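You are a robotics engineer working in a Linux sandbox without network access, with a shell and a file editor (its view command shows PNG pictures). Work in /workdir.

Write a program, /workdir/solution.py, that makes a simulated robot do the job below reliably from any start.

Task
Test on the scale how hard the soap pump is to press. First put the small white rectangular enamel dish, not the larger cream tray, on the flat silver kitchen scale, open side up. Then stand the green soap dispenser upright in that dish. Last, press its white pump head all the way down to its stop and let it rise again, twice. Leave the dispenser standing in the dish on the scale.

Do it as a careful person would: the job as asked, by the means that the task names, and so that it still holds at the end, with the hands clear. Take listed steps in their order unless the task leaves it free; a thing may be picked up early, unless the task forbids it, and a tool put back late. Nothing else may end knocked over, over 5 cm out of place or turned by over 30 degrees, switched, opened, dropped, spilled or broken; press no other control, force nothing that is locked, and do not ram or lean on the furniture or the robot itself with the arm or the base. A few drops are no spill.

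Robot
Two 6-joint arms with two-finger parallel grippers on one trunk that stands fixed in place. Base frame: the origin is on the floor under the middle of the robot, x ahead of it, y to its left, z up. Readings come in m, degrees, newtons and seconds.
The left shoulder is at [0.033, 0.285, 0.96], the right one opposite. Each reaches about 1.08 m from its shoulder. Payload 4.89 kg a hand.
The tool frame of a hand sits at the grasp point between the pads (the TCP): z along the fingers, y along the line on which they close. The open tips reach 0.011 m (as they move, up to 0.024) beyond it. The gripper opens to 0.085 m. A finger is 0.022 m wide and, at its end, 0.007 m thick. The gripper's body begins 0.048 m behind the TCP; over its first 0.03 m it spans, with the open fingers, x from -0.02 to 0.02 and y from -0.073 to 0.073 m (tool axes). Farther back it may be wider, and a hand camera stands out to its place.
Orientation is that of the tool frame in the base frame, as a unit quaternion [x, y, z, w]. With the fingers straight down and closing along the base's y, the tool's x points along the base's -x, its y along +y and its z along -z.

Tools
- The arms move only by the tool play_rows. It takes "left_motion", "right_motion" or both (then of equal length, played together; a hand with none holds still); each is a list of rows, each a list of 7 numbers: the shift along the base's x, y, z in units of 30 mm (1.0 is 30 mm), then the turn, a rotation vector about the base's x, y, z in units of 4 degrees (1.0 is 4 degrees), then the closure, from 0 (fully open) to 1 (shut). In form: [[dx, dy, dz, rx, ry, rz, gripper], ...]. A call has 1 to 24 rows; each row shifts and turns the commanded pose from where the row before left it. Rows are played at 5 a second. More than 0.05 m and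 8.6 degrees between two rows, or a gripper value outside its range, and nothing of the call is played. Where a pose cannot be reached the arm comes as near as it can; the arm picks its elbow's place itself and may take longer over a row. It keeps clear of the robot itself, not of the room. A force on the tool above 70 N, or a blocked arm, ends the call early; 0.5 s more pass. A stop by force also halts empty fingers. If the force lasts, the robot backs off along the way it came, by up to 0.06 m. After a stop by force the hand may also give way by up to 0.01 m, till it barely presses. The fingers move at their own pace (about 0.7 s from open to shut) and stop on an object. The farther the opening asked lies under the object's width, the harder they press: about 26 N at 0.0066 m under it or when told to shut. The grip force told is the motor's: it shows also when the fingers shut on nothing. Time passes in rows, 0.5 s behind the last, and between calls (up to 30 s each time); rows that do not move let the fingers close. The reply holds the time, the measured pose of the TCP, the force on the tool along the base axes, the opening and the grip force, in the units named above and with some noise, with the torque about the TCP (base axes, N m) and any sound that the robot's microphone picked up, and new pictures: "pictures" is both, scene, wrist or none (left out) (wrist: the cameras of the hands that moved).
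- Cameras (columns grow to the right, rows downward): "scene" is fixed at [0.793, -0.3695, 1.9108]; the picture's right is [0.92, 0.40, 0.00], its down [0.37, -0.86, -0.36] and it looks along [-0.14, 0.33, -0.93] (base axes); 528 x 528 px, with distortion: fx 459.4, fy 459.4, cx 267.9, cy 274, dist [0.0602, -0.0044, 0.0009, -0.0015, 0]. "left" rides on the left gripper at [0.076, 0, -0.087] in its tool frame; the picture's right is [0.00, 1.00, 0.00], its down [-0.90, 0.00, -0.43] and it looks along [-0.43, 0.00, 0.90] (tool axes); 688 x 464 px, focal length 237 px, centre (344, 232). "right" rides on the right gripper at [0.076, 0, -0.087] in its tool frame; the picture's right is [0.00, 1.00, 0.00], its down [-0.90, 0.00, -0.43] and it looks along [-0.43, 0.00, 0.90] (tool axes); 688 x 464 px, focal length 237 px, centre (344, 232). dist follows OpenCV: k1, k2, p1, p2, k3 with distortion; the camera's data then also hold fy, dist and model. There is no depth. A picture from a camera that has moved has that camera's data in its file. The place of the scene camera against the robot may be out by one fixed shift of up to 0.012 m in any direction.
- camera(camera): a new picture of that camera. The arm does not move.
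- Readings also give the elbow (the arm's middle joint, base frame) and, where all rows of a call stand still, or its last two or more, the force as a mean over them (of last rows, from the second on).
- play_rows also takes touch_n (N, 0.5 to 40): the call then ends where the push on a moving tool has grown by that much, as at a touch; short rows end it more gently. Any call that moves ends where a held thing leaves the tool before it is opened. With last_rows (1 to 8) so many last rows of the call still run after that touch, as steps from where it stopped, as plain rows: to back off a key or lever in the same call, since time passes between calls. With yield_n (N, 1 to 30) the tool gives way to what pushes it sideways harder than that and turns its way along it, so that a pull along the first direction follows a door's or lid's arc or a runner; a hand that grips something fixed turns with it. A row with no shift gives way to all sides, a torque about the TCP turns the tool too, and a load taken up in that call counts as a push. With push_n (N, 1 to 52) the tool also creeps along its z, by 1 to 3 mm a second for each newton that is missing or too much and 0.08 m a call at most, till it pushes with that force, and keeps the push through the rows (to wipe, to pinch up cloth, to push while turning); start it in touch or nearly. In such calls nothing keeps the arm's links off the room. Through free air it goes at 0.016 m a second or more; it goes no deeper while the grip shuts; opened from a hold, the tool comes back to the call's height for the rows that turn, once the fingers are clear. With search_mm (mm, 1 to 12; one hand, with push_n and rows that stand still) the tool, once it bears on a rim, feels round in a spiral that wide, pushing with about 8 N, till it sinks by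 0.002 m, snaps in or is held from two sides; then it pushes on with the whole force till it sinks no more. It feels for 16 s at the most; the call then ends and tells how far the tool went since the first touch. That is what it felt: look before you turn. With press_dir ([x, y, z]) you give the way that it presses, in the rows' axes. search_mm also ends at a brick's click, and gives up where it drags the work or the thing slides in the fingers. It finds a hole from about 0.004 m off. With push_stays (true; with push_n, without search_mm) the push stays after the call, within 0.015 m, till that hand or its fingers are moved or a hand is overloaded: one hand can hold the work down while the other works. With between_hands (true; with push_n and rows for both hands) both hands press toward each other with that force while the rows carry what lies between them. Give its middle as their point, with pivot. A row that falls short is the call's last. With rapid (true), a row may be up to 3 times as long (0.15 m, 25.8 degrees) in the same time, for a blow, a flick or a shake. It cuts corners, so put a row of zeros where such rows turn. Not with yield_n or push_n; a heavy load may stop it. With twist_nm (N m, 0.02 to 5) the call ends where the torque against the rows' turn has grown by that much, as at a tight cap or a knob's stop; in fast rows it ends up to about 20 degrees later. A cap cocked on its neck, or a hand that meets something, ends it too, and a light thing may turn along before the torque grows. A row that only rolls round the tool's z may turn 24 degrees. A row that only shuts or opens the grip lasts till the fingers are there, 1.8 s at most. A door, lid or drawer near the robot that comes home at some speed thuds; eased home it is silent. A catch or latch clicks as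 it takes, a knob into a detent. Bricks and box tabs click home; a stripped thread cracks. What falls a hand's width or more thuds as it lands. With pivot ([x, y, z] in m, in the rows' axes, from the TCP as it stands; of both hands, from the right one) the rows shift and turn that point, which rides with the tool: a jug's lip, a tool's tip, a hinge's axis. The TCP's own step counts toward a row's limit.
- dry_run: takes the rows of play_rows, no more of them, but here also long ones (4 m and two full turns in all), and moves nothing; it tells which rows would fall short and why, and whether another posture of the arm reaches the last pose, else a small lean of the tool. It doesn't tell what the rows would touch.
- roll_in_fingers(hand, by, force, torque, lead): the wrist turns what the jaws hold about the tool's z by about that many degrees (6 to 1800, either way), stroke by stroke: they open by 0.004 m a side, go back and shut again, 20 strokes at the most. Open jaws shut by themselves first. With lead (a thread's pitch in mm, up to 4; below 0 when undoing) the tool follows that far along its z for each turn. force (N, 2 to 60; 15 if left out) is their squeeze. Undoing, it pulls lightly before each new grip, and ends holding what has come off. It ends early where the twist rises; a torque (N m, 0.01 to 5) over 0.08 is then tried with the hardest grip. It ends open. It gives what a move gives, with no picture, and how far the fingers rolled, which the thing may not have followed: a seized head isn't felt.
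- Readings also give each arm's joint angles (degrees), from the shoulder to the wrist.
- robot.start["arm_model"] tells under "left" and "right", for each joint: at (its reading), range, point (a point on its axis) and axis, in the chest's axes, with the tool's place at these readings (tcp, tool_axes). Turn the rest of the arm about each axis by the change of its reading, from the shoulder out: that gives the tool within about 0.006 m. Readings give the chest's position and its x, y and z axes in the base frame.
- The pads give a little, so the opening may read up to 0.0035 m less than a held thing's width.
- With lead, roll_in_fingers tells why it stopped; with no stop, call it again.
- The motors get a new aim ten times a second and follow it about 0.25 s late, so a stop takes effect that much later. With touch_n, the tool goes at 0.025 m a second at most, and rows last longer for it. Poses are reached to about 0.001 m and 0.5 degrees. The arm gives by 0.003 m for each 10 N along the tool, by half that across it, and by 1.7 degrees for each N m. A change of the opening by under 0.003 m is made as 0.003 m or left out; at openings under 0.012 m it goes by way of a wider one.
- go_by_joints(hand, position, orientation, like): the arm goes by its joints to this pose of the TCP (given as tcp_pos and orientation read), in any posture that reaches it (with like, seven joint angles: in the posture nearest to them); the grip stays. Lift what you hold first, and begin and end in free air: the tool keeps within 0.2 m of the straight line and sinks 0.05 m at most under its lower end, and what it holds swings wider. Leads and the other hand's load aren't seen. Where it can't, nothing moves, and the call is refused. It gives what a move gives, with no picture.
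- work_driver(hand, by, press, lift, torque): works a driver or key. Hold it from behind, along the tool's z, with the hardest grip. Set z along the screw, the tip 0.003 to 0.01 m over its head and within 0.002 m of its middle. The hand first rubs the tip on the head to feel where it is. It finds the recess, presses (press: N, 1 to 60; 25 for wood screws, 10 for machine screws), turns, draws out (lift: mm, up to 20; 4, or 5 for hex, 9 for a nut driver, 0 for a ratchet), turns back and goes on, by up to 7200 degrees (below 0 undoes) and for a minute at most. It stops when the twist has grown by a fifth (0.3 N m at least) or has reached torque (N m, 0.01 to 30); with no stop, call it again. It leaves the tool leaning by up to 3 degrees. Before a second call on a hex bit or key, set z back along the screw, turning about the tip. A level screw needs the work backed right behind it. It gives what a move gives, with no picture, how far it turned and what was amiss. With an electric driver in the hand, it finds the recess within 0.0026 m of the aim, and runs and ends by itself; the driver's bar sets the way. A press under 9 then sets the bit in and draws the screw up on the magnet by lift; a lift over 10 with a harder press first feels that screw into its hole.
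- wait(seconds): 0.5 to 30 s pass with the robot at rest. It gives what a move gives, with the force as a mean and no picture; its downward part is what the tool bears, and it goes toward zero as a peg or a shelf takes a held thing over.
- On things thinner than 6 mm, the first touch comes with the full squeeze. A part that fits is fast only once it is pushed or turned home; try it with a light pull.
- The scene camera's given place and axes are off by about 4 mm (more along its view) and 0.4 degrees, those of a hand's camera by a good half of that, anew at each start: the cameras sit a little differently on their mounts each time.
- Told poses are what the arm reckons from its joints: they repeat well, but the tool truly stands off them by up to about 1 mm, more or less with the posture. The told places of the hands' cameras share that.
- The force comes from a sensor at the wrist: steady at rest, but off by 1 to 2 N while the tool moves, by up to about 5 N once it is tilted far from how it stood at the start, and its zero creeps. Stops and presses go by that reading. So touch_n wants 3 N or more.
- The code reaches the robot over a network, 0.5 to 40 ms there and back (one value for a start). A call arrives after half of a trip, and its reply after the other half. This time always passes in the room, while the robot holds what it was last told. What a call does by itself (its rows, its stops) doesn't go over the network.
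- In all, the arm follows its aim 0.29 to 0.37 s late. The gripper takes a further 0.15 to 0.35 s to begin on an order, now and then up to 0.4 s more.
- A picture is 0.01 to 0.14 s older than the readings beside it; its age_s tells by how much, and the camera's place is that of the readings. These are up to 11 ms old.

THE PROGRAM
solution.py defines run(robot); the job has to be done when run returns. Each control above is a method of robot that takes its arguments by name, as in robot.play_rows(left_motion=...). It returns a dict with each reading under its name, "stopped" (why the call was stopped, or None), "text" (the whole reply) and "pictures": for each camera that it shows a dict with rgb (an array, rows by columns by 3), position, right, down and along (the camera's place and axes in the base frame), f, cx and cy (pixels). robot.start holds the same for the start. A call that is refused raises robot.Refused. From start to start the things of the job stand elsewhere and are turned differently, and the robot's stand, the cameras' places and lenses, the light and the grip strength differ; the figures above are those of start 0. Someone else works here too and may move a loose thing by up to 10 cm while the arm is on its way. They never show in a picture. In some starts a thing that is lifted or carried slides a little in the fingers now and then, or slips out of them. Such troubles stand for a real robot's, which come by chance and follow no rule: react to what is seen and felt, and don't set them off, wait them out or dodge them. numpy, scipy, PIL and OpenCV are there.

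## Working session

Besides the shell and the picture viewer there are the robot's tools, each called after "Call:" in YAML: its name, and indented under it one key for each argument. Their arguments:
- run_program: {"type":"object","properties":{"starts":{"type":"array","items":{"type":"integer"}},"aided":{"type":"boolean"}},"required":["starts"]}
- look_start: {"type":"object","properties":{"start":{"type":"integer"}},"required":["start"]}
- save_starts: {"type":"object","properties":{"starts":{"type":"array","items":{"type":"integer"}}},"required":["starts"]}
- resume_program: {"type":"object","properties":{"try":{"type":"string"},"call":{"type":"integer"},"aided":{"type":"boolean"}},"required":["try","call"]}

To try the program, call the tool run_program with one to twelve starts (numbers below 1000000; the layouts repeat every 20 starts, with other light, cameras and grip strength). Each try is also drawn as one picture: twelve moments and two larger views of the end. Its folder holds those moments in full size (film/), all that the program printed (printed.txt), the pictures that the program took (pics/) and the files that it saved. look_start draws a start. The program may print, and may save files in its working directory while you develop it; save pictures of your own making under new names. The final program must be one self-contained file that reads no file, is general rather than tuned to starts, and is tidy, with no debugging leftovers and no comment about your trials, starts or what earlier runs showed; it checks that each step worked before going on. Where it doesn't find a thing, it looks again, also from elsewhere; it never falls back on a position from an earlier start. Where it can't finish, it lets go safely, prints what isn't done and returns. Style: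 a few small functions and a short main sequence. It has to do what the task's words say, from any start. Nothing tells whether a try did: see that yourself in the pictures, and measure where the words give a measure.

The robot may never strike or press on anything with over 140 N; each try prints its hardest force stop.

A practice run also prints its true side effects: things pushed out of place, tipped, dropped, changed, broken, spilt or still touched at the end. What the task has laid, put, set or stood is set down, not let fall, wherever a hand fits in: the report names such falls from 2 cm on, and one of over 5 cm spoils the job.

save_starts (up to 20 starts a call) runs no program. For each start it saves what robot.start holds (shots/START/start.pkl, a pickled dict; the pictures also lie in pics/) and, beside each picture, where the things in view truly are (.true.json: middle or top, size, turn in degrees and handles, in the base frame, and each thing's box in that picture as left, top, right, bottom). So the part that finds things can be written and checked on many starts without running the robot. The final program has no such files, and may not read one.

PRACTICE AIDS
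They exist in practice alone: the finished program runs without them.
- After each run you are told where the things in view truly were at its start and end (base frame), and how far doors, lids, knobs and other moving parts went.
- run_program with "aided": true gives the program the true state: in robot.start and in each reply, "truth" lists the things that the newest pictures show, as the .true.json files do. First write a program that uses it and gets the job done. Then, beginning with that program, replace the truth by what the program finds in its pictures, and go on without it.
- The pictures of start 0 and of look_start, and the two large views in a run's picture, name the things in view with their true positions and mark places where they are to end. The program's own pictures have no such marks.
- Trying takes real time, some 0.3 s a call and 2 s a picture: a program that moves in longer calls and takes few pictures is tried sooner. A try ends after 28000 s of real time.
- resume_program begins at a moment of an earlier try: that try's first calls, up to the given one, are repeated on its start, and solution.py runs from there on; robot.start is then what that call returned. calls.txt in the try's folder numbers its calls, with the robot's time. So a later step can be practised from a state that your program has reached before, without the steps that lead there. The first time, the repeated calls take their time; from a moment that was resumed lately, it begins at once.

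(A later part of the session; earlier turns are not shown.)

```bash
cd /workdir/dev; wc core.py; cat core.py
```

```text
  756  4646 36261 core.py
"""Put the enamel dish on the scale, stand the soap dispenser in it and press its pump twice.

The right hand moves the dish by one wall; the left hand moves the dispenser by its collar and
presses the pump. Things are found by fitting their shapes to the pictures. Units: m, degrees, N.
"""
from collections import namedtuple
from itertools import product

import cv2
import numpy as np
from scipy.optimize import least_squares, minimize
from scipy.spatial.transform import Rotation as Rot

UP = np.array([0.0, 0.0, 1.0])
COUNTER = 0.85
SCALE_TOP = COUNTER + 0.018
DISH_HEIGHT = 0.046
DISH_FLOOR = SCALE_TOP + 0.003
COLLAR, HEAD_TOP = 0.1275, 0.165  # above the dispenser's foot
TIP_REACH = 0.024  # of the shut fingers, beyond the TCP
CLEARANCE = 0.04  # under a carried thing; it allows for a slide in the fingers
OVER_RIM = SCALE_TOP + DISH_HEIGHT + CLEARANCE + 0.01
OVER_CUPS = COUNTER + 0.118 + CLEARANCE
LOOK_HEIGHT = COUNTER + 0.24
WORK_AREA = ((0.35, 1.10), (-0.65, 0.65))
SLIDE, LEVEL, ANY = [0, 1, 5], [0, 1, 2, 5], range(6)  # what a fit may change of x, y, z and the turns about them
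ATTEMPTS = 10

Pose = namedtuple("Pose", "pos rot score")


class Setback(Exception):
    """A step did not work out; the job goes on from what is seen then."""


def require(condition, trouble):
    if not condition:
        raise Setback(trouble)


# ---------------------------------------------------------------- geometry

def turn(yaw):
    return Rot.from_euler("z", yaw, degrees=True)


def grip_rot(yaw=0, pitch=0, roll=0):
    """The fingers down, the wrist leaning back by pitch and to the right by roll, all turned by yaw."""
    return Rot.from_euler("yxz", [180 - pitch, roll, yaw], degrees=True)


def heading(thing):
    """The direction of a thing's long side, from -90 to 90 degrees."""
    x, y, _ = thing.rot.apply([1, 0, 0])
    return (np.degrees(np.arctan2(y, x)) + 90) % 180 - 90


def tilt(thing):
    return np.degrees(np.arccos(min(thing.rot.apply(UP)[2], 1)))


def apart(a, b):
    return np.hypot(*np.subtract(a[:2], b[:2]))


def at_height(pos, z):
    return np.array([pos[0], pos[1], z])


def project(view, points):
    """The pixels at which a camera sees points of the base frame."""
    d = points - view["position"]
    depth = np.maximum(d @ view["along"], 1e-3)
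    x, y = d @ view["right"] / depth, d @ view["down"] / depth
    k1, k2, p1, p2, k3 = view.get("dist", np.zeros(5))
    r2 = np.minimum(x * x + y * y, 2.0)
    gain = 1 + r2 * (k1 + r2 * (k2 + r2 * k3))
    u = x * gain + 2 * p1 * x * y + p2 * (r2 + 2 * x * x)
    v = y * gain + 2 * p2 * x * y + p1 * (r2 + 2 * y * y)
    return np.stack([view["cx"] + view["f"] * u, view["cy"] + view.get("fy", view["f"]) * v], -1)


def ray(view, pixel):
    """The line of sight through a pixel, scaled to a depth of 1."""
    lens = np.array([[view["f"], 0, view["cx"]], [0, view.get("fy", view["f"]), view["cy"]], [0, 0, 1]])
    flat = cv2.undistortPoints(np.float64([[pixel]]), lens, np.float64(view.get("dist", np.zeros(5))))
    return np.r_[flat.ravel(), 1] @ np.array([view["right"], view["down"], view["along"]])


def sample(view, image, points):
    pixels = np.float32(project(view, points))
    return cv2.remap(image, pixels, None, cv2.INTER_LINEAR, borderMode=cv2.BORDER_REPLICATE)


# ---------------------------------------------------------------- seeing the dish and the scale

def outline(length, width, radius, centre=(0, 0), step=0.003, shade=0):
    """Rows of (point, outward normal, shade) round a rounded rectangle; shade is 1 if it is brighter inside."""
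    angles = np.radians(np.arange(0.5, 361))
    normal = np.c_[np.cos(angles), np.sin(angles)]
    ring = centre + np.sign(normal) * [length / 2 - radius, width / 2 - radius] + radius * normal
    way = np.r_[0, np.cumsum(np.linalg.norm(np.diff(ring, axis=0), axis=1))]
    x, y, nx, ny = (np.interp(np.arange(0, way[-1], step), way, c) for c in (*ring.T, *normal.T))
    return np.c_[x, y, 0 * x, nx, ny, 0 * x, np.full_like(x, shade)]


Shape = namedtuple("Shape", "name parts height yaws min_score")
DISH = Shape("dish", [outline(0.186, 0.128, 0.026, shade=1)], COUNTER + 0.058, 180, 0.7)
TRAY = Shape("tray", [outline(0.228, 0.196, 0.027, shade=1)], COUNTER + 0.047, 180, 0.62)
SCALE = Shape("scale", [outline(0.22, 0.17, 0.02, (-0.018, 0), 0.005),  # body, display, tare button
                        outline(0.024, 0.06, 0.001, (-0.104, 0), 0.002),
                        outline(0.018, 0.018, 0.009, (-0.104, -0.055), 0.001, shade=-1)], SCALE_TOP, 360, 0.62)


def edge_plan(view, plane, size, cell):
    """A grid on a plane over the work area, and the edges seen there as complex numbers of twice their angle."""
    xs, ys = (np.arange(max(low - c, -size), min(high - c, size), cell) for c, (low, high) in zip(plane.pos, WORK_AREA))
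    grid = plane.pos + np.stack(np.broadcast_arrays(xs[:, None], ys[None], 0), -1) @ plane.rot.as_matrix().T
    pixels = project(view, grid)
    inside = ((pixels > 0) & (pixels < view["rgb"].shape[1::-1])).all(2)
    plan = sample(view, cv2.GaussianBlur(np.float32(view["rgb"]), (0, 0), 0.6), grid)
    plan = cv2.GaussianBlur(plan, (0, 0), 0.6)
    slope = (cv2.Sobel(plan, -1, 0, 1) + 1j * cv2.Sobel(plan, -1, 1, 0)) / 8
    return grid, inside * (slope ** 2).sum(2) / ((abs(slope) ** 2).sum(2) + 27)


def rough_poses(view, shape, plane, size, cell=0.003):
    """The poses in a plane at which a shape's outlines best match the picture's edges."""
    model = np.vstack(shape.parts)
    grid, edges = edge_plan(view, plane, size, cell)
    half = int(np.linalg.norm(model[:, :2], axis=1).max() / cell) + 1
    top, top_yaw = np.full(edges.shape, -1.0), np.zeros(edges.shape)
    for yaw in range(0, shape.yaws, 3):
        i, j, _ = np.round(turn(yaw).apply(model[:, :3]) / cell).astype(int).T + half
        nx, ny, _ = turn(yaw).apply(model[:, 3:6]).T
        kernel = np.zeros((2 * half + 1, 2 * half + 1), np.complex64)
        np.add.at(kernel, (i, j), (nx + 1j * ny) ** 2 / len(model))
        match = sum(cv2.filter2D(part(edges), -1, part(kernel), borderType=0) for part in (np.real, np.imag))
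        top_yaw[match > top] = yaw
        top = np.maximum(top, match)
    top -= 0.5 * cv2.GaussianBlur(abs(edges), (0, 0), 0.015 / cell)  # clutter matches anything
    for _ in range(6):
        i, j = np.unravel_index(top.argmax(), top.shape)
        yield Pose(grid[i, j], plane.rot * turn(top_yaw[i, j]), top[i, j])
        top[max(i - 3, 0):i + 4, max(j - 3, 0):j + 4] = -1


def nearest_edges(view, image, model, pos, rot, reach):
    """For each point of an outline: the clearest edge across it, how far off that is, and a weight."""
    offsets = np.linspace(-reach - 0.001, reach + 0.001, int(reach / 0.000125) + 9)
    probes = pos + (model[:, None, :3] + offsets[:, None] * model[:, None, 3:6]) @ rot.as_matrix().T
    profile = sample(view, image, probes)
    step, shade = profile[:, :-8] - profile[:, 8:], model[:, 6:]
    contrast = np.where(shade == 0, np.linalg.norm(step, axis=2) / 3 ** 0.5, np.maximum(shade * step.mean(2), 0))
    rows, pick = np.arange(len(model)), (contrast * np.exp(-(offsets[4:-4] / reach) ** 2 / 2)).argmax(1)
    pixels = project(view, probes[:, len(offsets) // 2])
    inside = ((pixels > 2) & (pixels < np.subtract(image.shape[1::-1], 3))).all(1)
    strength = contrast[rows, pick] ** 2
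    return probes[rows, pick + 4], offsets[pick + 4], inside * strength / (strength + 9)


def fit_outline(views, shape, start, free):
    """Snap a shape to the edges near a pose; the score is the share of its outlines that is seen."""
    model, (pos, rot, _) = np.vstack(shape.parts), start
    images = [(view, cv2.GaussianBlur(np.float32(view["rgb"]), (0, 0), 0.8)) for view in views]
    eyes = np.array([[view["position"]] for view in views])

    def search(part, reach):
        return map(np.array, zip(*(nearest_edges(*image, part, pos, rot, reach) for image in images)))

    def moved(step):
        full = step @ np.eye(6)[free]
        return pos + full[:3], Rot.from_rotvec(full[3:]) * rot

    def misfit(step):
        p, r = moved(step)
        eye, sight = (eyes - p) @ r.as_matrix(), (edges - eyes) @ r.as_matrix()
        hit = eye - sight * eye[..., 2:] / sight[..., 2:]
        return np.r_[(weight * ((hit - model[:, :3]) * model[:, 3:6]).sum(2)).ravel(), 0.003 * step]

    for reach in (0.008, 0.005, 0.003, 0.003):
        edges, _, weight = search(model, reach)
        fit = least_squares(misfit, np.zeros(len(free)), loss="cauchy", f_scale=reach / 5, x_scale="jac", max_nfev=10)
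        pos, rot = moved(fit.x)
    found = [search(part, 0.004) for part in shape.parts]
    shares = [np.mean(weight * np.exp(-(offset / 0.002) ** 2)) for _, offset, weight in found]
    return Pose(pos, rot, np.prod(shares) ** (1 / len(shares)))


def best(poses):
    return max(poses, key=lambda pose: pose.score)


def spot_outline(views, shape, near, free, size=0.26):
    """The pose of a shape that fits the pictures best round a place, if it lies about level at its usual height."""
    plane = Pose(at_height(near, shape.height), turn(0), 0)
    return best(fit_outline(views, shape, pose, free) for pose in rough_poses(views[0], shape, plane, size))


def spot_askew(views, shape, near):
    """The same for a shape that leans on something or lies on top of it."""
    leans = [(0, 0), (18, 0), (-18, 0), (35, 0), (-35, 0), (0, 18), (0, -18)]
    planes = [Pose(at_height(near, shape.height + rise), Rot.from_euler("xy", lean, degrees=True), 0)
              for rise in np.arange(-0.04, 0.13, 0.02) for lean in leans]
    rough = [next(rough_poses(views[0], shape, plane, 0.2, 0.004)) for plane in planes]
    return best(fit_outline(views, shape, pose, ANY) for pose in sorted(rough, key=lambda pose: -pose.score)[:25])


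# ---------------------------------------------------------------- seeing the dispenser

def slab(*sections):
    """Points round oval sections, each given as (height, half length, half width)."""
    angles = np.radians(np.arange(0, 360, 15))
    circle = np.c_[np.cos(angles), np.sin(angles)]
    rings = [np.sign(circle) * abs(circle) ** (1 if a == b else 0.8) * [a, b] for _, a, b in sections]
    return np.c_[np.vstack(rings), np.repeat([z for z, _, _ in sections], len(angles))]


MIN_PAINT_SCORE = 0.6
WHITE, LABEL, GREEN = range(3)
BODY, NECK, RING = (0.0395, 0.025), (0.0125, 0.0125), (0.0155, 0.0155)
HEAD = [[x, side * y, z] for x, y in ((0.011, 0.0105), (-0.012, 0.0105), (-0.04, 0.005))
        for side in (-1, 1) for z in (0.155, 0.166)]
PAINTS = [GREEN, LABEL, GREEN, GREEN, GREEN, WHITE, WHITE]
SOLIDS = np.stack([slab((0.002, 0.037, 0.023), (0.014, *BODY)), slab((0.014, *BODY), (0.069, *BODY)),
                   slab((0.069, *BODY), (0.078, *BODY)), slab((0.078, *BODY), (0.110, *NECK)),
                   slab((0.110, *NECK), (0.120, *NECK)), slab((0.120, *RING), (0.135, *RING)), np.tile(HEAD, (4, 1))])


def greenness(view):
    """How green each pixel is, with the picture's colour cast taken out."""
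    rgb = cv2.GaussianBlur(np.float32(view["rgb"]), (0, 0), 0.7)
    grey = rgb[(rgb.max(2) > 70) & (rgb.max(2) < 245)]
    red, green, blue = np.moveaxis(rgb / np.median(grey / grey.mean(1, keepdims=True), axis=0), 2, 0)
    return (green - np.maximum(red, blue)) / (green + 25)


def green_spots(view, near):
    """Places over the counter where something green of the dispenser's size is seen, the nearest first."""
    mask = greenness(view) > 0.22
    drop = COUNTER + 0.06 - view["position"][2]
    bridge = int(0.035 * view["f"] / abs(drop))  # across the label
    count, labels = cv2.connectedComponents(cv2.dilate(np.uint8(mask), np.ones((bridge, bridge))))
    spots = []
    for label in range(1, count):
        pixels = np.argwhere(mask & (labels == label))[:, ::-1]
        sight = ray(view, pixels.mean(0))
        depth = drop / sight[2]
        spot = view["position"] + depth * sight
        inside = all(low < c < high for c, (low, high) in zip(spot, WORK_AREA))
        if inside and depth > 0 and len(pixels) * (depth / view["f"]) ** 2 > 0.0008:
            spots.append(spot)
    return sorted(spots, key=lambda spot: apart(spot, near))


def painter(view, spot):
    """A function that paints the dispenser at a pose and scores that against the green seen round spot."""
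    per_metre = view["f"] / ((spot - view["position"]) @ view["along"])
    zoom = min(2.0, 800 / per_metre)
    side = int(0.26 * per_metre * zoom)
    corner = project(view, spot) * zoom - side / 2
    green, level = (cv2.warpAffine(np.float32(image), np.c_[zoom * np.eye(2), -corner], (side, side))
                    for image in (greenness(view), view["rgb"].max(2)))
    seen = np.clip((green - 0.04) / 0.08, 0, 1)
    blank = (1 - seen) * (level > 45)  # the black fingers may hide anything
    unpainted = seen * np.clip(green / 0.22, 0, 1)
    costs = {LABEL: 0.1 * blank - unpainted, GREEN: blank - unpainted}
    missed, total = unpainted.sum(), max((green > 0.22).sum(), 1)

    def score(pos, rot):
        pixels = (project(view, pos + SOLIDS @ rot.as_matrix().T) * zoom - corner).clip(-999, 999)
        canvas = np.zeros((side, side), np.uint8)
        eye_level = (view["position"] - pos) @ rot.apply(UP)
        for k in np.argsort(-abs(SOLIDS[..., 2].mean(1) - eye_level)):
            cv2.fillConvexPoly(canvas, cv2.convexHull(np.int32(pixels[k] * 16)), PAINTS[k], shift=4)
        return 1 - (missed + sum(cost[canvas == paint].sum() for paint, cost in costs.items())) / total

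    return score


def fit_paint(painters, pos, rot, free, stride, rounds):
    """Shift the dispenser, and turn it about its middle, till it best explains the pictures."""
    def moved(step):
        full = step @ np.diag([0.005, 0.005, 0.005, 0.1, 0.1, 0.15])[free]
        turned = Rot.from_rotvec(full[3:]) * rot
        return pos + full[:3] + 0.07 * (rot.apply(UP) - turned.apply(UP)), turned

    simplex = stride * np.eye(len(free) + 1, len(free), -1)
    fit = minimize(lambda step: -np.mean([score(*moved(step)) for score in painters]), simplex[0], method="Nelder-Mead",
                   options={"initial_simplex": simplex, "maxfev": rounds, "xatol": 0.04, "fatol": 0.002})
    return Pose(*moved(fit.x), -fit.fun)


def refit_dispenser(views, bottle):
    """Refine the dispenser's pose; an upright one is held to the counter or the dish's floor."""
    painters = [painter(view, bottle.pos + 0.06 * bottle.rot.apply(UP)) for view in views]
    if tilt(bottle) > 12:
        return fit_paint(painters, bottle.pos, bottle.rot, ANY, 0.7, 250)
    floor = min((COUNTER, DISH_FLOOR), key=lambda z: abs(z - bottle.pos[2]))
    foot = at_height(bottle.pos + 0.07 * bottle.rot.apply(UP), floor)
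    return best(fit_paint(painters, foot, turn(heading(bottle) + flip), SLIDE, 1, 100) for flip in (0, 180))


def spot_dispenser(views, spots):
    """The dispenser's pose, standing or fallen, from pictures that show green towards these spots."""
< truncated lines 308-433 >
...ingers")
        leeway += 0.035 * (self.gap < self.load.min_gap)  # the dispenser then hangs by its head
        require(self.push > borne and self.pos[2] < height + leeway, f"the {self.load.name} did not come to rest")
        self.release(self.load)

    def release(self, load):
        self.load = None
        self.grip(load.loose)
        self.move(self.pos - 0.06 * self.rot.apply(UP), speed=0.06)


def withdraw(hand):
    """Take back and set down what the hand still holds, and get the hand clear."""
    if hand.load:
        hand.stay(3)
    try:
        if hand.holds:
            for pos, rot in reversed(hand.way_back):
                hand.go(pos, rot, 0.06, touch_n=15)
            hand.go(hand.pos + 0.005 * UP)
            hand.set_down(hand.taken_at - 0.02, leeway=np.inf)
    except (Setback, hand.robot.Refused) as trouble:
        print(f"Setback on the way back: {trouble}.")
    if hand.holds:
        hand.move(at_height(hand.pos, COUNTER + TIP_REACH), speed=0.025, touch_n=4)
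        hand.release(hand.load)
    hand.load = None
    hand.park()


# ---------------------------------------------------------------- finding things

def search_spots(hand):
    """Places over the hand's part of the counter from which to look for something."""
    side = 1 if hand.name == "left" else -1
    return [np.array([x, side * y, COUNTER]) for y in (0.3, 0.1, -0.08) for x in (0.6, 0.8)]


def overview(hand, shape):
    """Where the scene camera suggests that a shape is."""
    return spot_outline([hand.picture("scene")], shape, np.mean(WORK_AREA, axis=1), SLIDE, size=1).pos


def find_outline(hand, shape, free, first):
    """Find the dish or the scale from close by, looking first at the given places and then all over."""
    for spot in first + search_spots(hand):
        for _ in range(3):
            views = hand.look_at(spot)
            thing = spot_outline(views, shape, spot, free)
            if thing.score < shape.min_score + 0.08 and free is ANY:
                thing = best([thing, spot_askew(views, shape, spot)])
            if apart(thing.pos, spot) < 0.05 or thing.score < shape.min_score - 0.1:
                break
            spot = thing.pos
        if thing.score > shape.min_score:
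            return thing, views
    raise Setback(f"the {shape.name} was not found")


def find_dispenser(hand, near):
    """Find the dispenser from close by, looking first at the green that is nearest to a place and then all over."""
    for spot in green_spots(hand.picture("scene"), near)[:1] + [near] + search_spots(hand):
        for _ in range(3):
            views = hand.look_at(spot)
            spots = [found for view in views for found in green_spots(view, spot)[:1]]
            if len(spots) < 2:
                break
            if apart(spots[1], spot) < 0.07:
                bottle = spot_dispenser(views, spots)
                if bottle.score > MIN_PAINT_SCORE:
                    return bottle
            spot = spots[1]
    raise Setback("the dispenser was not found")


def check_unmoved(hand, shape, known):
    """Stop if what the hand carries its load to is clearly seen elsewhere than before."""
    seen = spot_outline([hand.picture()], shape, known.pos, LEVEL)
    require(seen.score < shape.min_score + 0.05 or apart(seen.pos, known.pos) < 0.015, f"the {shape.name} has moved")


def recheck_dispenser(hand, bottle):
    """Refine the dispenser's pose from where the hand is, and check that it is still there."""
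    seen = refit_dispenser([hand.picture()], bottle)
    require(seen.score > MIN_PAINT_SCORE and apart(seen.pos, bottle.pos) < 0.012, "the dispenser has moved")
    return seen


def on_scale(dish, scale):
    return apart(dish.pos, scale.pos) < 0.02 and tilt(dish) < 5 and abs(dish.pos[2] - SCALE_TOP - DISH_HEIGHT) < 0.01


def in_dish(bottle, dish):
    return apart(bottle.pos, dish.pos) < 0.02 and tilt(bottle) < 1 and bottle.pos[2] > SCALE_TOP


def in_the_way(views, dish, scale):
    """Whether the dispenser stands where the dish or the hand on its wall has to go."""
    places = [scale.pos, scale.pos + [-0.03, 0.07, 0], dish.pos, dish.pos + [-0.03, 0.07, 0]]
    return any(apart(spot, place) < 0.1 for view in views for spot in green_spots(view, scale.pos) for place in places)


def check_stack(hand, scale):
    """Check that the dish is on the scale and the dispenser upright in it; gives the dispenser's pose."""
    views = hand.look_at(scale.pos)
    dish = spot_outline(views, DISH, scale.pos, ANY)
    require(dish.score > DISH.min_score and on_scale(dish, scale), "the dish is not seen squarely on the scale")
    spots = [found for view in views for found in green_spots(view, scale.pos)[:1]]
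    bottle = len(spots) == 2 and spot_dispenser(views, spots)
    require(bottle and bottle.score > MIN_PAINT_SCORE and in_dish(bottle, dish), "the dispenser is not seen in the dish")
    return bottle


# ---------------------------------------------------------------- the dish

def wall_grip(dish, side):
    """The TCP's pose on the left (1) or right (-1) long wall of the dish, leaning as that wall does."""
    frame = dish.rot if dish.rot.apply([1, 0, 0])[0] > 0 else dish.rot * turn(180)
    return dish.pos + frame.apply([0, 0.054 * side, -0.013]), frame * grip_rot(0, 18, -10 * side)


def free_side(views, dish):
    """The wall of the dish to take: the higher one if it leans, else one that the tray leaves room at."""
    if tilt(dish) > 8:
        return max((1, -1), key=lambda side: wall_grip(dish, side)[0][2])
    tray = spot_outline(views, TRAY, dish.pos, LEVEL)
    room = turn(-heading(dish)).apply(tray.pos - dish.pos)[1]
    return -1 if tray.score > TRAY.min_score and -0.06 < room < -0.01 else 1


def take_dish(hand, dish):
    """Look at the dish afresh and grip a wall, after a miss the other one; gives its pose and the side."""
    dish, views = find_outline(hand, DISH, ANY, [dish.pos])
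    side = free_side(views, dish) * (-1) ** hand.misses
    pos, rot = wall_grip(dish, side)
    above = pos - 0.08 * rot.apply(UP)
    hand.closure = DISH_WALL.loose
    hand.move(above + 0.07 * UP, rot)
    hand.move(above, rot, 0.025, touch_n=6)
    seen = fit_outline([hand.picture()], DISH, dish, SLIDE)
    require(seen.score > 0.5 and apart(seen.pos, dish.pos) < 0.008, "the dish has moved")
    hand.take(DISH_WALL, pos, rot)
    return dish, side


def put_dish_on_scale(hand, dish, scale):
    """Gives the pose of the dish as it is then seen to stand on the scale."""
    dish, side = take_dish(hand, dish)
    goal, rot = wall_grip(Pose(at_height(scale.pos, SCALE_TOP + DISH_HEIGHT), scale.rot, 1), side)
    far = apart(dish.pos, scale.pos) > 0.12
    high = max(goal[2] + (OVER_CUPS - SCALE_TOP if far else CLEARANCE), hand.pos[2] + CLEARANCE)
    hand.go(at_height(hand.pos, high), speed=0.06)
    if dish.pos[1] < scale.pos[1] - 0.13:
        hand.carry(at_height(goal, high) - [0.04, 0.13, 0], rot, 0.1)
        check_unmoved(hand, SCALE, scale)
    hand.carry(at_height(goal, high), rot)
    hand.carry(goal + 0.035 * UP)
    hand.set_down(goal[2], leeway=0.035)
    dish, _ = find_outline(hand, DISH, ANY, [scale.pos])
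    require(on_scale(dish, scale), "the dish does not stand squarely on the scale")
    return dish


# ---------------------------------------------------------------- the dispenser

def upright_grips(bottle):
    """Ways to take the standing dispenser by its collar, across its nozzle and with the palm clear of its head."""
    for pitch, twist in [(0, 0)] + [(p, t) for p in (20, -20, 30, -30) for t in (0, 25, -25)]:
        rot, lean = grip_rot(heading(bottle) + twist, pitch), np.radians(abs(pitch))
        back = 0.0385 * np.cos(lean) + 0.04 * np.sin(lean) - 0.042
        yield [(bottle.pos + (COLLAR + lift) * UP - back * rot.apply(UP), rot) for lift in (0, CLEARANCE)]


def raising_grips(bottle):
    """Ways to take the fallen dispenser by its collar and raise it over its foot, with the wrist ending towards us."""
    x, y, _ = bottle.rot.apply(UP)
    way, lean = np.degrees(np.arctan2(y, x)), tilt(bottle)
    for pitch, start, end in product((55, 70, 85), (way, way - np.copysign(360, way)), (0, 45, -45)):
        stops = []
        for share in np.linspace(0, 1, 9):
            frame = Rot.from_euler("yz", [lean * (1 - share), np.interp(share, (0.25, 1), (start, end))], degrees=True)
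            sink = BODY[1] * (np.sin(np.radians(lean)) - np.sin(np.radians(lean * (1 - share))))
            foot = bottle.pos + share * turn(way).apply([0.04, 0, 0.008]) - sink * UP
            rot = frame * grip_rot(0, max(pitch, lean - 35))
            stops.append((foot + COLLAR * frame.apply(UP) - 0.008 * rot.apply(UP), rot))
        if abs(start) < 215:
            yield stops + [(stops[-1][0] + CLEARANCE * UP, rot)]


def take_dispenser(hand, bottle):
    """Grip the dispenser and lift it a little, upright; gives the place of its foot in the tool's axes."""
    fallen = tilt(bottle) > 1
    for (pos, rot), *stops in (raising_grips if fallen else upright_grips)(bottle):
        above = pos - 0.075 * rot.apply(UP)
        high = at_height(above, max(above[2] + 0.02, LOOK_HEIGHT - 0.02))
        approach = [(high, grip_rot(yaw)) for yaw in halfway_yaws(stops, rot)] + [(high, rot), (above, rot)]
        if hand.reaches(approach + [(pos, rot)] + stops):
            break
    else:
        raise Setback("the dispenser is out of reach")
    for stop in approach:
        hand.go(*stop, 0.12)
    shift = collar(recheck_dispenser(hand, bottle)) - collar(bottle)
    shift[2] = 0
    hand.take(BOTTLE_COLLAR, pos + shift, rot)
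    for point, attitude in stops:
        (hand.carry if fallen else hand.go)(point + shift, attitude, 0.05, touch_n=15)
    require(hand.gap > BOTTLE_COLLAR.min_gap, "the dispenser slid in the fingers")
    return rot.inv().apply(collar(bottle) - pos) - COLLAR * hand.rot.inv().apply(UP)


def collar(bottle):
    return bottle.pos + COLLAR * bottle.rot.apply(UP)


def halfway_yaws(stops, rot):
    """The yaw through which the wrist has to wind to rot, if that is far, so that it can unwind along the stops."""
    closing = np.array([r.apply([0, 1, 0]) for r in [r for _, r in reversed(stops)] + [rot]])
    yaw = np.degrees(np.unwrap(np.arctan2(-closing[:, 0], closing[:, 1])))[-1]
    return [yaw / 2] if abs(yaw) > 120 else []


def stand_dispenser(hand, foot, goal, rot):
    """Carry the held dispenser higher than the dish's rim and stand it on goal."""
    offset = -rot.apply(foot)
    hand.way_back = []
    hand.go(at_height(hand.pos, OVER_RIM + offset[2]), speed=0.05)
    hand.carry(at_height(goal, OVER_RIM) + offset, rot)
    hand.set_down(goal[2] + offset[2], leeway=0.035)


def set_aside(hand, bottle, scale):
    """Stand the dispenser, upright or fallen as it is, on the counter to the left of the scale."""
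    foot = take_dispenser(hand, bottle)
    stand_dispenser(hand, foot, at_height(scale.pos + [0, 0.22, 0], COUNTER), hand.rot)
    hand.park()


def stand_in_dish(hand, bottle, dish):
    """Bring the standing dispenser near the dish, low over the counter, then lift it in."""
    foot = take_dispenser(hand, bottle)
    rot = turn(heading(dish) - heading(bottle)) * hand.rot
    if apart(bottle.pos, dish.pos) > 0.21:
        near = dish.pos + (bottle.pos - dish.pos) * 0.19 / apart(bottle.pos, dish.pos)
        hand.go(at_height(near, COUNTER + CLEARANCE) - rot.apply(foot), rot, 0.06)
        require(hand.gap > BOTTLE_COLLAR.min_gap, "the dispenser slid in the fingers")
    check_unmoved(hand, DISH, dish)
    stand_dispenser(hand, foot, at_height(dish.pos, DISH_FLOOR), rot)


def press_pump(hand, bottle):
    """One stroke with the shut fingertips, harder till the head sinks no more; gives the force that got it there."""
    hand.go(bottle.pos + (HEAD_TOP + TIP_REACH + 0.02) * UP, grip_rot(heading(bottle)))
    top = recheck_dispenser(hand, bottle).pos + (HEAD_TOP + TIP_REACH) * UP
    hand.grip(1.0)
    hand.go(top + 0.006 * UP)
    idle, depth = hand.push, 0.0
    require(hand.move(top - 0.008 * UP, speed=0.01, touch_n=3), "the fingertips missed the pump head")
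    for force in range(12, 40, 4):
        hand.stay(8, push_n=force)
        before, depth = depth, top[2] - hand.pos[2]
        if depth > 0.01 and depth - before < 0.0004:
            break
    at_stop = 0.01 < depth < 0.02 and depth - before < 0.0004
    nearly_up = hand.pos + 0.011 * UP
    for _ in range(2):
        hand.move(nearly_up, speed=0.02)
    followed = hand.push > idle + 1
    hand.move(top + 0.02 * UP, speed=0.04)
    require(at_stop and followed, "the pump head did not make a full stroke")
    return force - 4


# ---------------------------------------------------------------- the job

def dish_step(left, right, dish, scale):
    """Get the dish onto the scale unless it is there, with the dispenser out of the way; gives its pose."""
    if not on_scale(dish, scale):
        if in_the_way(right.look_at(scale.pos), dish, scale):
            right.park()
            set_aside(left, find_dispenser(left, scale.pos), scale)
        hand, other = (left, right) if dish.pos[1] > scale.pos[1] + 0.03 else (right, left)
        other.park()
        dish = put_dish_on_scale(hand, dish, scale)
    right.park()
    return dish


def dispenser_step(hand, dish, scale):
    """Get the dispenser to stand in the dish unless it does; gives its pose."""
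    bottle = find_dispenser(hand, dish.pos)
    if tilt(bottle) > 1:
        set_aside(hand, bottle, scale)
        raise Setback("the dispenser had fallen over and was stood up again")
    if not in_dish(bottle, dish):
        stand_in_dish(hand, bottle, dish)
    return check_stack(hand, scale)


def run(robot):
    left, right = Hand(robot, "left"), Hand(robot, "right")
    scale, forces = None, []
    for _ in range(ATTEMPTS):
        try:
            step = "putting the dish on the scale"
            left.park()
            right.park()
            dish, _ = find_outline(right, DISH, ANY, [overview(right, DISH)] + ([scale.pos] if scale else []))
            if scale is None or apart(dish.pos, scale.pos) > 0.2:  # else the dish hides it
                scale, _ = find_outline(right, SCALE, LEVEL, [overview(right, SCALE)])
            dish = dish_step(left, right, dish, scale)
            step = "standing the dispenser in the dish"
            bottle = dispenser_step(left, dish, scale)
            while len(forces) < 2:
                step = f"stroke {len(forces) + 1} of the pump"
                forces.append(press_pump(left, bottle))
            step = "the last check"
            check_stack(left, scale)
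            left.park()
            print(f"Done. The pump reached its stop at no more than {max(forces)} N.")
            return
        except (Setback, robot.Refused) as trouble:
            print(f"Setback in {step}: {trouble}.")
            withdraw(left)
            withdraw(right)
    print(f"Not done: {step}, and all that follows it.")
```

```bash
cd /workdir/dev; cat wrap.py; cat build.sh; cat inject.py; cat summ.py; cat data.py; cat ov.py; ls; ls ../runs | tail -30
```

```text
# ======================================================== development wrapper
import pickle as _pk, time as _t, traceback as _tb
_LOG = open('log.txt', 'w')
_T = {}
def log(*a): print(*a, file=_LOG, flush=True)
def _mm(v): return np.round(np.asarray(v) * 1000).astype(int).tolist()
class Rec:
    def __init__(s, robot):
        s._r = robot; s.start = robot.start; s.Refused = robot.Refused; s.n = 0; s.note(robot.start)
    def note(s, r):
        for t in r.get('truth', []): _T[t['name']] = t
    def __getattr__(s, a):
        f = getattr(s._r, a)
        def g(*x, **k):
            r = f(*x, **k); s.n += 1; s.note(r)
            for c, p in (r.get('pictures') or {}).items():
                q = dict(p); q['png'] = cv2.imencode('.png', q.pop('rgb'))[1]; q['cam'] = c
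                q['reply'] = {k: v for k, v in r.items() if k != 'pictures'}
                _pk.dump(q, open(f'rec_{s.n:03d}_{c}.pkl', 'wb'))
                b, d = _T.get('soap dispenser', {}), _T.get('white enamel dish', {})
                log(f'{s.n:3d} pic {c}', 'B', b.get('centre'), b.get('yaw'), b.get('tilt'), 'D', d.get('centre'), d.get('yaw'), d.get('tilt'))
            if a == 'play_rows':
                h = 'left' if 'left_motion' in k else 'right'
                o = {x: y for x, y in k.items() if 'motion' not in x and x != 'pictures'}
                snd = [v for x, v in r.items() if 'sound' in x or 'heard' in x]
                log(f'{s.n:3d} {r["time_s"]:.0f}s {h[0]}', _mm(r[h + '_tcp_pos']), 'F', r[h + '_ft_force'], 'g', r[h + '_finger_gap'], o or '', (r['stopped'] or '')[:90], snd or '')
            if a == 'dry_run': log(f'{s.n:3d} dry', r['text'][:110])
            return r
        return g
def _err(name, p):
    t = _T.get({'dish': 'white enamel dish', 'scale': 'kitchen scale pan', 'bottle': 'soap dispenser'}.get(name))
    o = f'{name} {_mm(p.pos)} h{heading(p):.0f} t{tilt(p):.0f} s{p.score:.2f}'
    if t:
        c = p.pos + p.rot.apply(UP) * {'dish': -0.023, 'scale': 0, 'bottle': 0.0685}[name]
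        y = t['yaw'] + (0 if name == 'bottle' else 90)
        o += f' ERR {_mm(c - t.get("centre", t.get("top")))} y{(heading(p) - y + 90) % 180 - 90:.0f} tt{t.get("tilt")}'
    return o
def _spy(fn, name, depth=[0]):
    f = globals()[fn]
    def g(*a, **k):
        depth[0] += 1
        try: p = f(*a, **k)
        finally: depth[0] -= 1
        if not depth[0]: log('     ', fn, _err(name or a[1].name, p))
        return p
    globals()[fn] = g
for _f, _n in (('spot_outline', None), ('spot_askew', None), ('fit_outline', None), ('spot_dispenser', 'bottle'), ('refit_dispenser', 'bottle')): _spy(_f, _n)
_req = require
def require(c, t):
    if not c: log('!!!!', t)
    _req(c, t)
_run = run
def run(robot):
    t0 = _t.process_time()
    try: _main(Rec(robot))
    except Exception: log(_tb.format_exc()); raise
    log('cpu', _t.process_time() - t0)
_main = _run
#!/bin/sh
cd /workdir/dev; cat core.py wrap.py "$@" > ../solution.py

# ---- fault injection (development only): open the fingers in the middle of a carry
import hashlib as _h
_go = Hand.go
_state = {'n': 0, 'done': False}
def _plan(robot):
    b = [t for t in robot.start['truth'] if t['name'] == 'soap dispenser'][0]
    return np.random.default_rng(int(_h.md5(repr((b['centre'], robot.start['left_tcp_pos'], SEED)).encode()).hexdigest()[:8], 16))
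def go(self, pos, rot=None, speed=0.2, **o):
    if self.holds and not _state['done'] and self.load.name == TARGET and apart(pos, self.pos) > 0.1 and pos[2] > 1.03:
        _state['done'] = True
        rng = _plan(self.robot); share = rng.uniform(*SHARE)
        (shift, swing), = self.steps([(pos, self.rot if rot is None else rot)])
        n = min(20, int(np.linalg.norm(shift) * 5 / speed) + 1); k = int(share * n)
        rows = self.motion([(shift / n, swing / n)] * (k + 3))[self.name + '_motion']
        for r in rows[k:]: r[6] = self.load.loose
        log('INJECT drop at share', round(share, 2))
        self.reply = self.robot.play_rows(**{self.name + '_motion': rows}, pictures='none')
        self.stay(4)
        require(self.holds, 'injected slip')
    return _go(self, pos, rot, speed, **o)
Hand.go = go
import sys,glob,re,numpy as np
S={}
for d in sorted(sum([glob.glob(p) for p in sys.argv[1:]],[])):
    L=open(d+'/log.txt').read().splitlines();o=d.split('/')[-1]
    for l in L:
        m=re.match(r'\s*(\d+) \d+s (\w) \[(.*?)\] F \[(.*?)\] g (\S+) \{.touch_n.: 4',l)
        if m:o+=f' | {m[2]} z{m[3].split()[-1]} g{m[5]}'
        if l.startswith('!!!!'):o+=' '+l[3:60]
        if 'held thing' in l:o+=' LEFT@'+l[:4]
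        m=re.match(r'\s+(\w+) (\w+) \[.*? t(\d+) s([\d.-]+)( ERR \[(.*?)\])?',l)
        if m: S.setdefault((m[1],m[2],prev if m[1]=='spot_outline' else ''),[]).append((float(m[4]),int(m[3]),np.abs(eval(m[6] or '0,0')).max()))
        if ' pic ' in l: prev=l.split()[2]
    print(o)
for k,v in S.items():
    v=np.array(v);print(k,len(v),'score',v[:,0].min(),np.median(v[:,0]),'tilt',v[:,1].max(),'err',v[:,2].max())
import glob,pickle,cv2,numpy as np,json
from truth import truth
def rec(f):
    q=pickle.load(open(f,'rb'));q['rgb']=cv2.imdecode(q.pop('png'),1);q['file']=f
    q['truth']={t['name']:t for t in q['reply'].get('truth',[])};return q
def recs(pat,cam='*'):
    for f in sorted(glob.glob(f'/workdir/runs/{pat}/rec_*_{cam}.pkl')): yield rec(f)
def shots(cam):
    for i in range(20):
        q=dict(pickle.load(open(f'/workdir/shots/{i}/start.pkl','rb'))['pictures'][cam]);q['truth']=truth(i);q['file']=f'shot{i}/{cam}';q['cam']=cam;yield q
from core import *;from data import *
def draw(q,shape=None,p=None,zoom=1,im=None,col=(0,0,255)):
    im=cv2.resize(q['rgb'][...,::-1].copy(),None,fx=zoom,fy=zoom,interpolation=cv2.INTER_CUBIC) if im is None else im
    if shape is not None:
        for u in (project(q,p.pos+p.rot.apply(np.vstack(shape.parts)[:,:3]))+0.5)*zoom-0.5: cv2.circle(im,tuple(np.int32(np.round(u))),1,col,-1)
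    elif p is not None:
        for s in SOLIDS: cv2.polylines(im,[cv2.convexHull(np.int32((project(q,p.pos+p.rot.apply(s))+0.5)*zoom))],True,col,1)
    return im
a.png
b.png
build.sh
cam.py
cfg.py
core.py
data.py
inject.py
kin.py
lib.py
m_left_0.png
m_left_12.png
m_left_16.png
m_left_4.png
m_left_8.png
m_right_0.png
m_right_12.png
m_right_16.png
m_right_4.png
m_right_8.png
m_scene_0.png
m_scene_12.png
m_scene_18.png
m_scene_6.png
mont.py
ov.py
summ.py
t1.py
t10.py
t2.py
t3.py
t4.py
t5.py
t6.py
t7.py
t8.py
t9.py
tile.py
truth.py
vis.py
vis2.py
wrap.py
006_start2
006_start4
006_start5
006_start6
006_start7
006_start8
007_start7
008_start6
009_start0
009_start2
009_start4
009_start7
010_start1
010_start10
010_start11
010_start12
010_start13
010_start14
010_start15
010_start3
010_start5
010_start6
010_start8
010_start9
011_start16
011_start17
011_start18
011_start19
011_start20
011_start21
```

```bash
cd /workdir/dev; sed -n 304,440p core.py
```

```text
def spot_dispenser(views, spots):
    """The dispenser's pose, standing or fallen, from pictures that show green towards these spots."""
    sights = [spot - view["position"] for view, spot in zip(views, spots)]
    across = [np.eye(3) - np.outer(sight, sight) / (sight @ sight) for sight in sights]
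    middle = np.linalg.lstsq(np.vstack(across), np.hstack([a @ s for a, s in zip(across, spots)]), rcond=None)[0]
    middle[2] = np.clip(middle[2], COUNTER + 0.025, COUNTER + 0.1)
    painters = [painter(view, middle) for view in views]
    turns = [Rot.from_euler("xz", [lean, yaw], degrees=True) for lean in (0, 90) for yaw in range(0, 360, 45)]
    fits = [fit_paint(painters, middle - 0.06 * rot.apply(UP), rot, LEVEL, 2, 60) for rot in turns]
    fits = [fit_paint(painters, pos, rot, ANY, 1.5, 250) for pos, rot, _ in sorted(fits, key=lambda fit: -fit.score)[:4]]
    return refit_dispenser(views, best(fits))


# ---------------------------------------------------------------- the arms

Load = namedtuple("Load", "name loose min_gap max_gap")  # loose: a closure that leaves it free
DISH_WALL = Load("dish", 0.6, 0.0012, 0.0055)
BOTTLE_COLLAR = Load("dispenser", 0.3, 0.027, 0.036)


class Hand:
    """One arm with its gripper and camera."""

    def __init__(self, robot, name):
        self.robot, self.name, self.reply = robot, name, robot.start
        self.closure = 0.0
        self.load = None  # what it has taken
        self.taken_at = 0.0  # the TCP's height then
        self.way_back = []  # the poses that lead back to where the load can be set down
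        self.misses = 0  # failed grips in a row

    pos = property(lambda self: np.array(self.reply[self.name + "_tcp_pos"]))
    rot = property(lambda self: Rot.from_quat(self.reply[self.name + "_orientation"]))
    gap = property(lambda self: self.reply[self.name + "_finger_gap"])
    push = property(lambda self: self.reply[self.name + "_ft_force"][2])
    holds = property(lambda self: bool(self.load) and self.gap > DISH_WALL.min_gap)

    def steps(self, stops):
        """The shifts and turns that lead from here through the given (position, orientation) stops."""
        stops = [(self.pos, self.rot), *stops]
        return [(q - p, (s * r.inv()).as_rotvec(degrees=True)) for (p, r), (q, s) in zip(stops, stops[1:])]

    def motion(self, steps):
        rows = [[*(shift / 0.03).tolist(), *(swing / 4).tolist(), self.closure] for shift, swing in steps]
        return {self.name + "_motion": rows}

    def reaches(self, stops):
        return "fall short" not in self.robot.dry_run(**self.motion(self.steps(stops)))["text"]

    def play(self, steps, **options):
        self.reply = self.robot.play_rows(**self.motion(steps), pictures="none", **options)
        return self.reply["stopped"]

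    def stay(self, rows, **options):
        self.play(np.zeros((rows, 2, 3)), **options)

    def grip(self, closure):
        if closure != self.closure:
            self.closure = closure
            self.stay(4)

    def move(self, pos, rot=None, speed=0.2, **options):
        """Move straight, starting and ending softly; tells why the move was stopped, if it was."""
        (shift, swing), = self.steps([(pos, self.rot if rot is None else rot)])
        rows = max(np.linalg.norm(shift) * 5 / speed, np.linalg.norm(swing) / 7)
        pace = np.array([0.3, 0.7, *[1] * int(np.clip(rows - 1, 0, 19)), 0.7, 0.3, 0])
        return self.play([(shift * share, swing * share) for share in pace / pace.sum()], **options)

    def go(self, pos, rot=None, speed=0.2, **options):
        """Move, and check that the hand got there with whatever it carries."""
        held = self.holds
        stopped = self.move(pos, rot, speed, **options)
        if held:
            require(self.holds, f"the {self.load.name} slipped out of the fingers")
        require(not stopped and np.linalg.norm(self.pos - pos) < 0.015, f"the {self.name} hand did not get through")

    def rise(self):
        if self.pos[2] < LOOK_HEIGHT - 0.015:
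            self.move(at_height(self.pos, LOOK_HEIGHT), speed=0.1)
        self.closure = 0.0

    def picture(self, camera=None):
        camera = camera or self.name
        return self.robot.camera(camera=camera)["pictures"][camera]

    def look_at(self, spot):
        """Two pictures from over a spot, the open hand clear of the tap and of all that stands on the counter."""
        self.rise()
        views = []
        for aside in sorted((-0.04, 0.04), key=lambda aside: abs(spot[1] + aside - self.pos[1])):
            pos = np.clip(spot[:2], (0.465, -0.37), (0.845, 0.5)) + [-0.045, aside]
            require(not self.move(at_height(pos, LOOK_HEIGHT), grip_rot(0, 15)), f"the {self.name} hand met something")
            views.append(self.picture())
        return views

    def park(self):
        pos = np.array([0.4, 0.4 if self.name == "left" else -0.4, COUNTER + 0.37])
        if np.linalg.norm(self.pos - pos) > 0.02:
            self.rise()
            self.move(pos, grip_rot())

    def take(self, load, pos, rot):
        """Feel the way in to a pose, shut the fingers and check what they hold."""
        self.misses += 1
        self.grip(load.loose)
        if not self.move(pos, rot, 0.025, touch_n=6) or np.linalg.norm(self.pos - pos) < 0.004:
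            self.grip(1.0)
        if not (self.closure == 1 and load.min_gap < self.gap < load.max_gap):
            self.release(load)
            raise Setback(f"the fingers did not get the {load.name}")
        self.load, self.taken_at, self.way_back, self.misses = load, pos[2], [], 0

    def carry(self, pos, rot=None, speed=0.06, **options):
        """Go on with the load to where it could not be set down, and remember the way."""
        self.way_back.append((self.pos, self.rot))
        self.go(pos, rot, speed, **options)

    def set_down(self, height, leeway):
        """Lower the load till its weight is borne, as it should be with the TCP at this height, and let go."""
        borne, lowest, touched = self.push + 2.2, height - 0.012, None
        for _ in range(40):
            if self.push > borne or self.pos[2] < lowest + 0.001 or not self.holds:
                break
            if touched:
                self.move(self.pos - 0.0015 * UP)
            else:
                touched = self.move(at_height(self.pos, max(self.pos[2] - 0.04, lowest)), speed=0.01, touch_n=3)
        require(self.holds, f"the {self.load.name} slipped out of the fingers")
        leeway += 0.035 * (self.gap < self.load.min_gap)  # the dispenser then hangs by its head
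        require(self.push > borne and self.pos[2] < height + leeway, f"the {self.load.name} did not come to rest")
        self.release(self.load)

    def release(self, load):
        self.load = None
        self.grip(load.loose)
        self.move(self.pos - 0.06 * self.rot.apply(UP), speed=0.06)
```

```bash
cd /workdir/dev; ./build.sh; python3 -c "import ast;ast.parse(open('../solution.py').read())"
```

```text
(no output)
```

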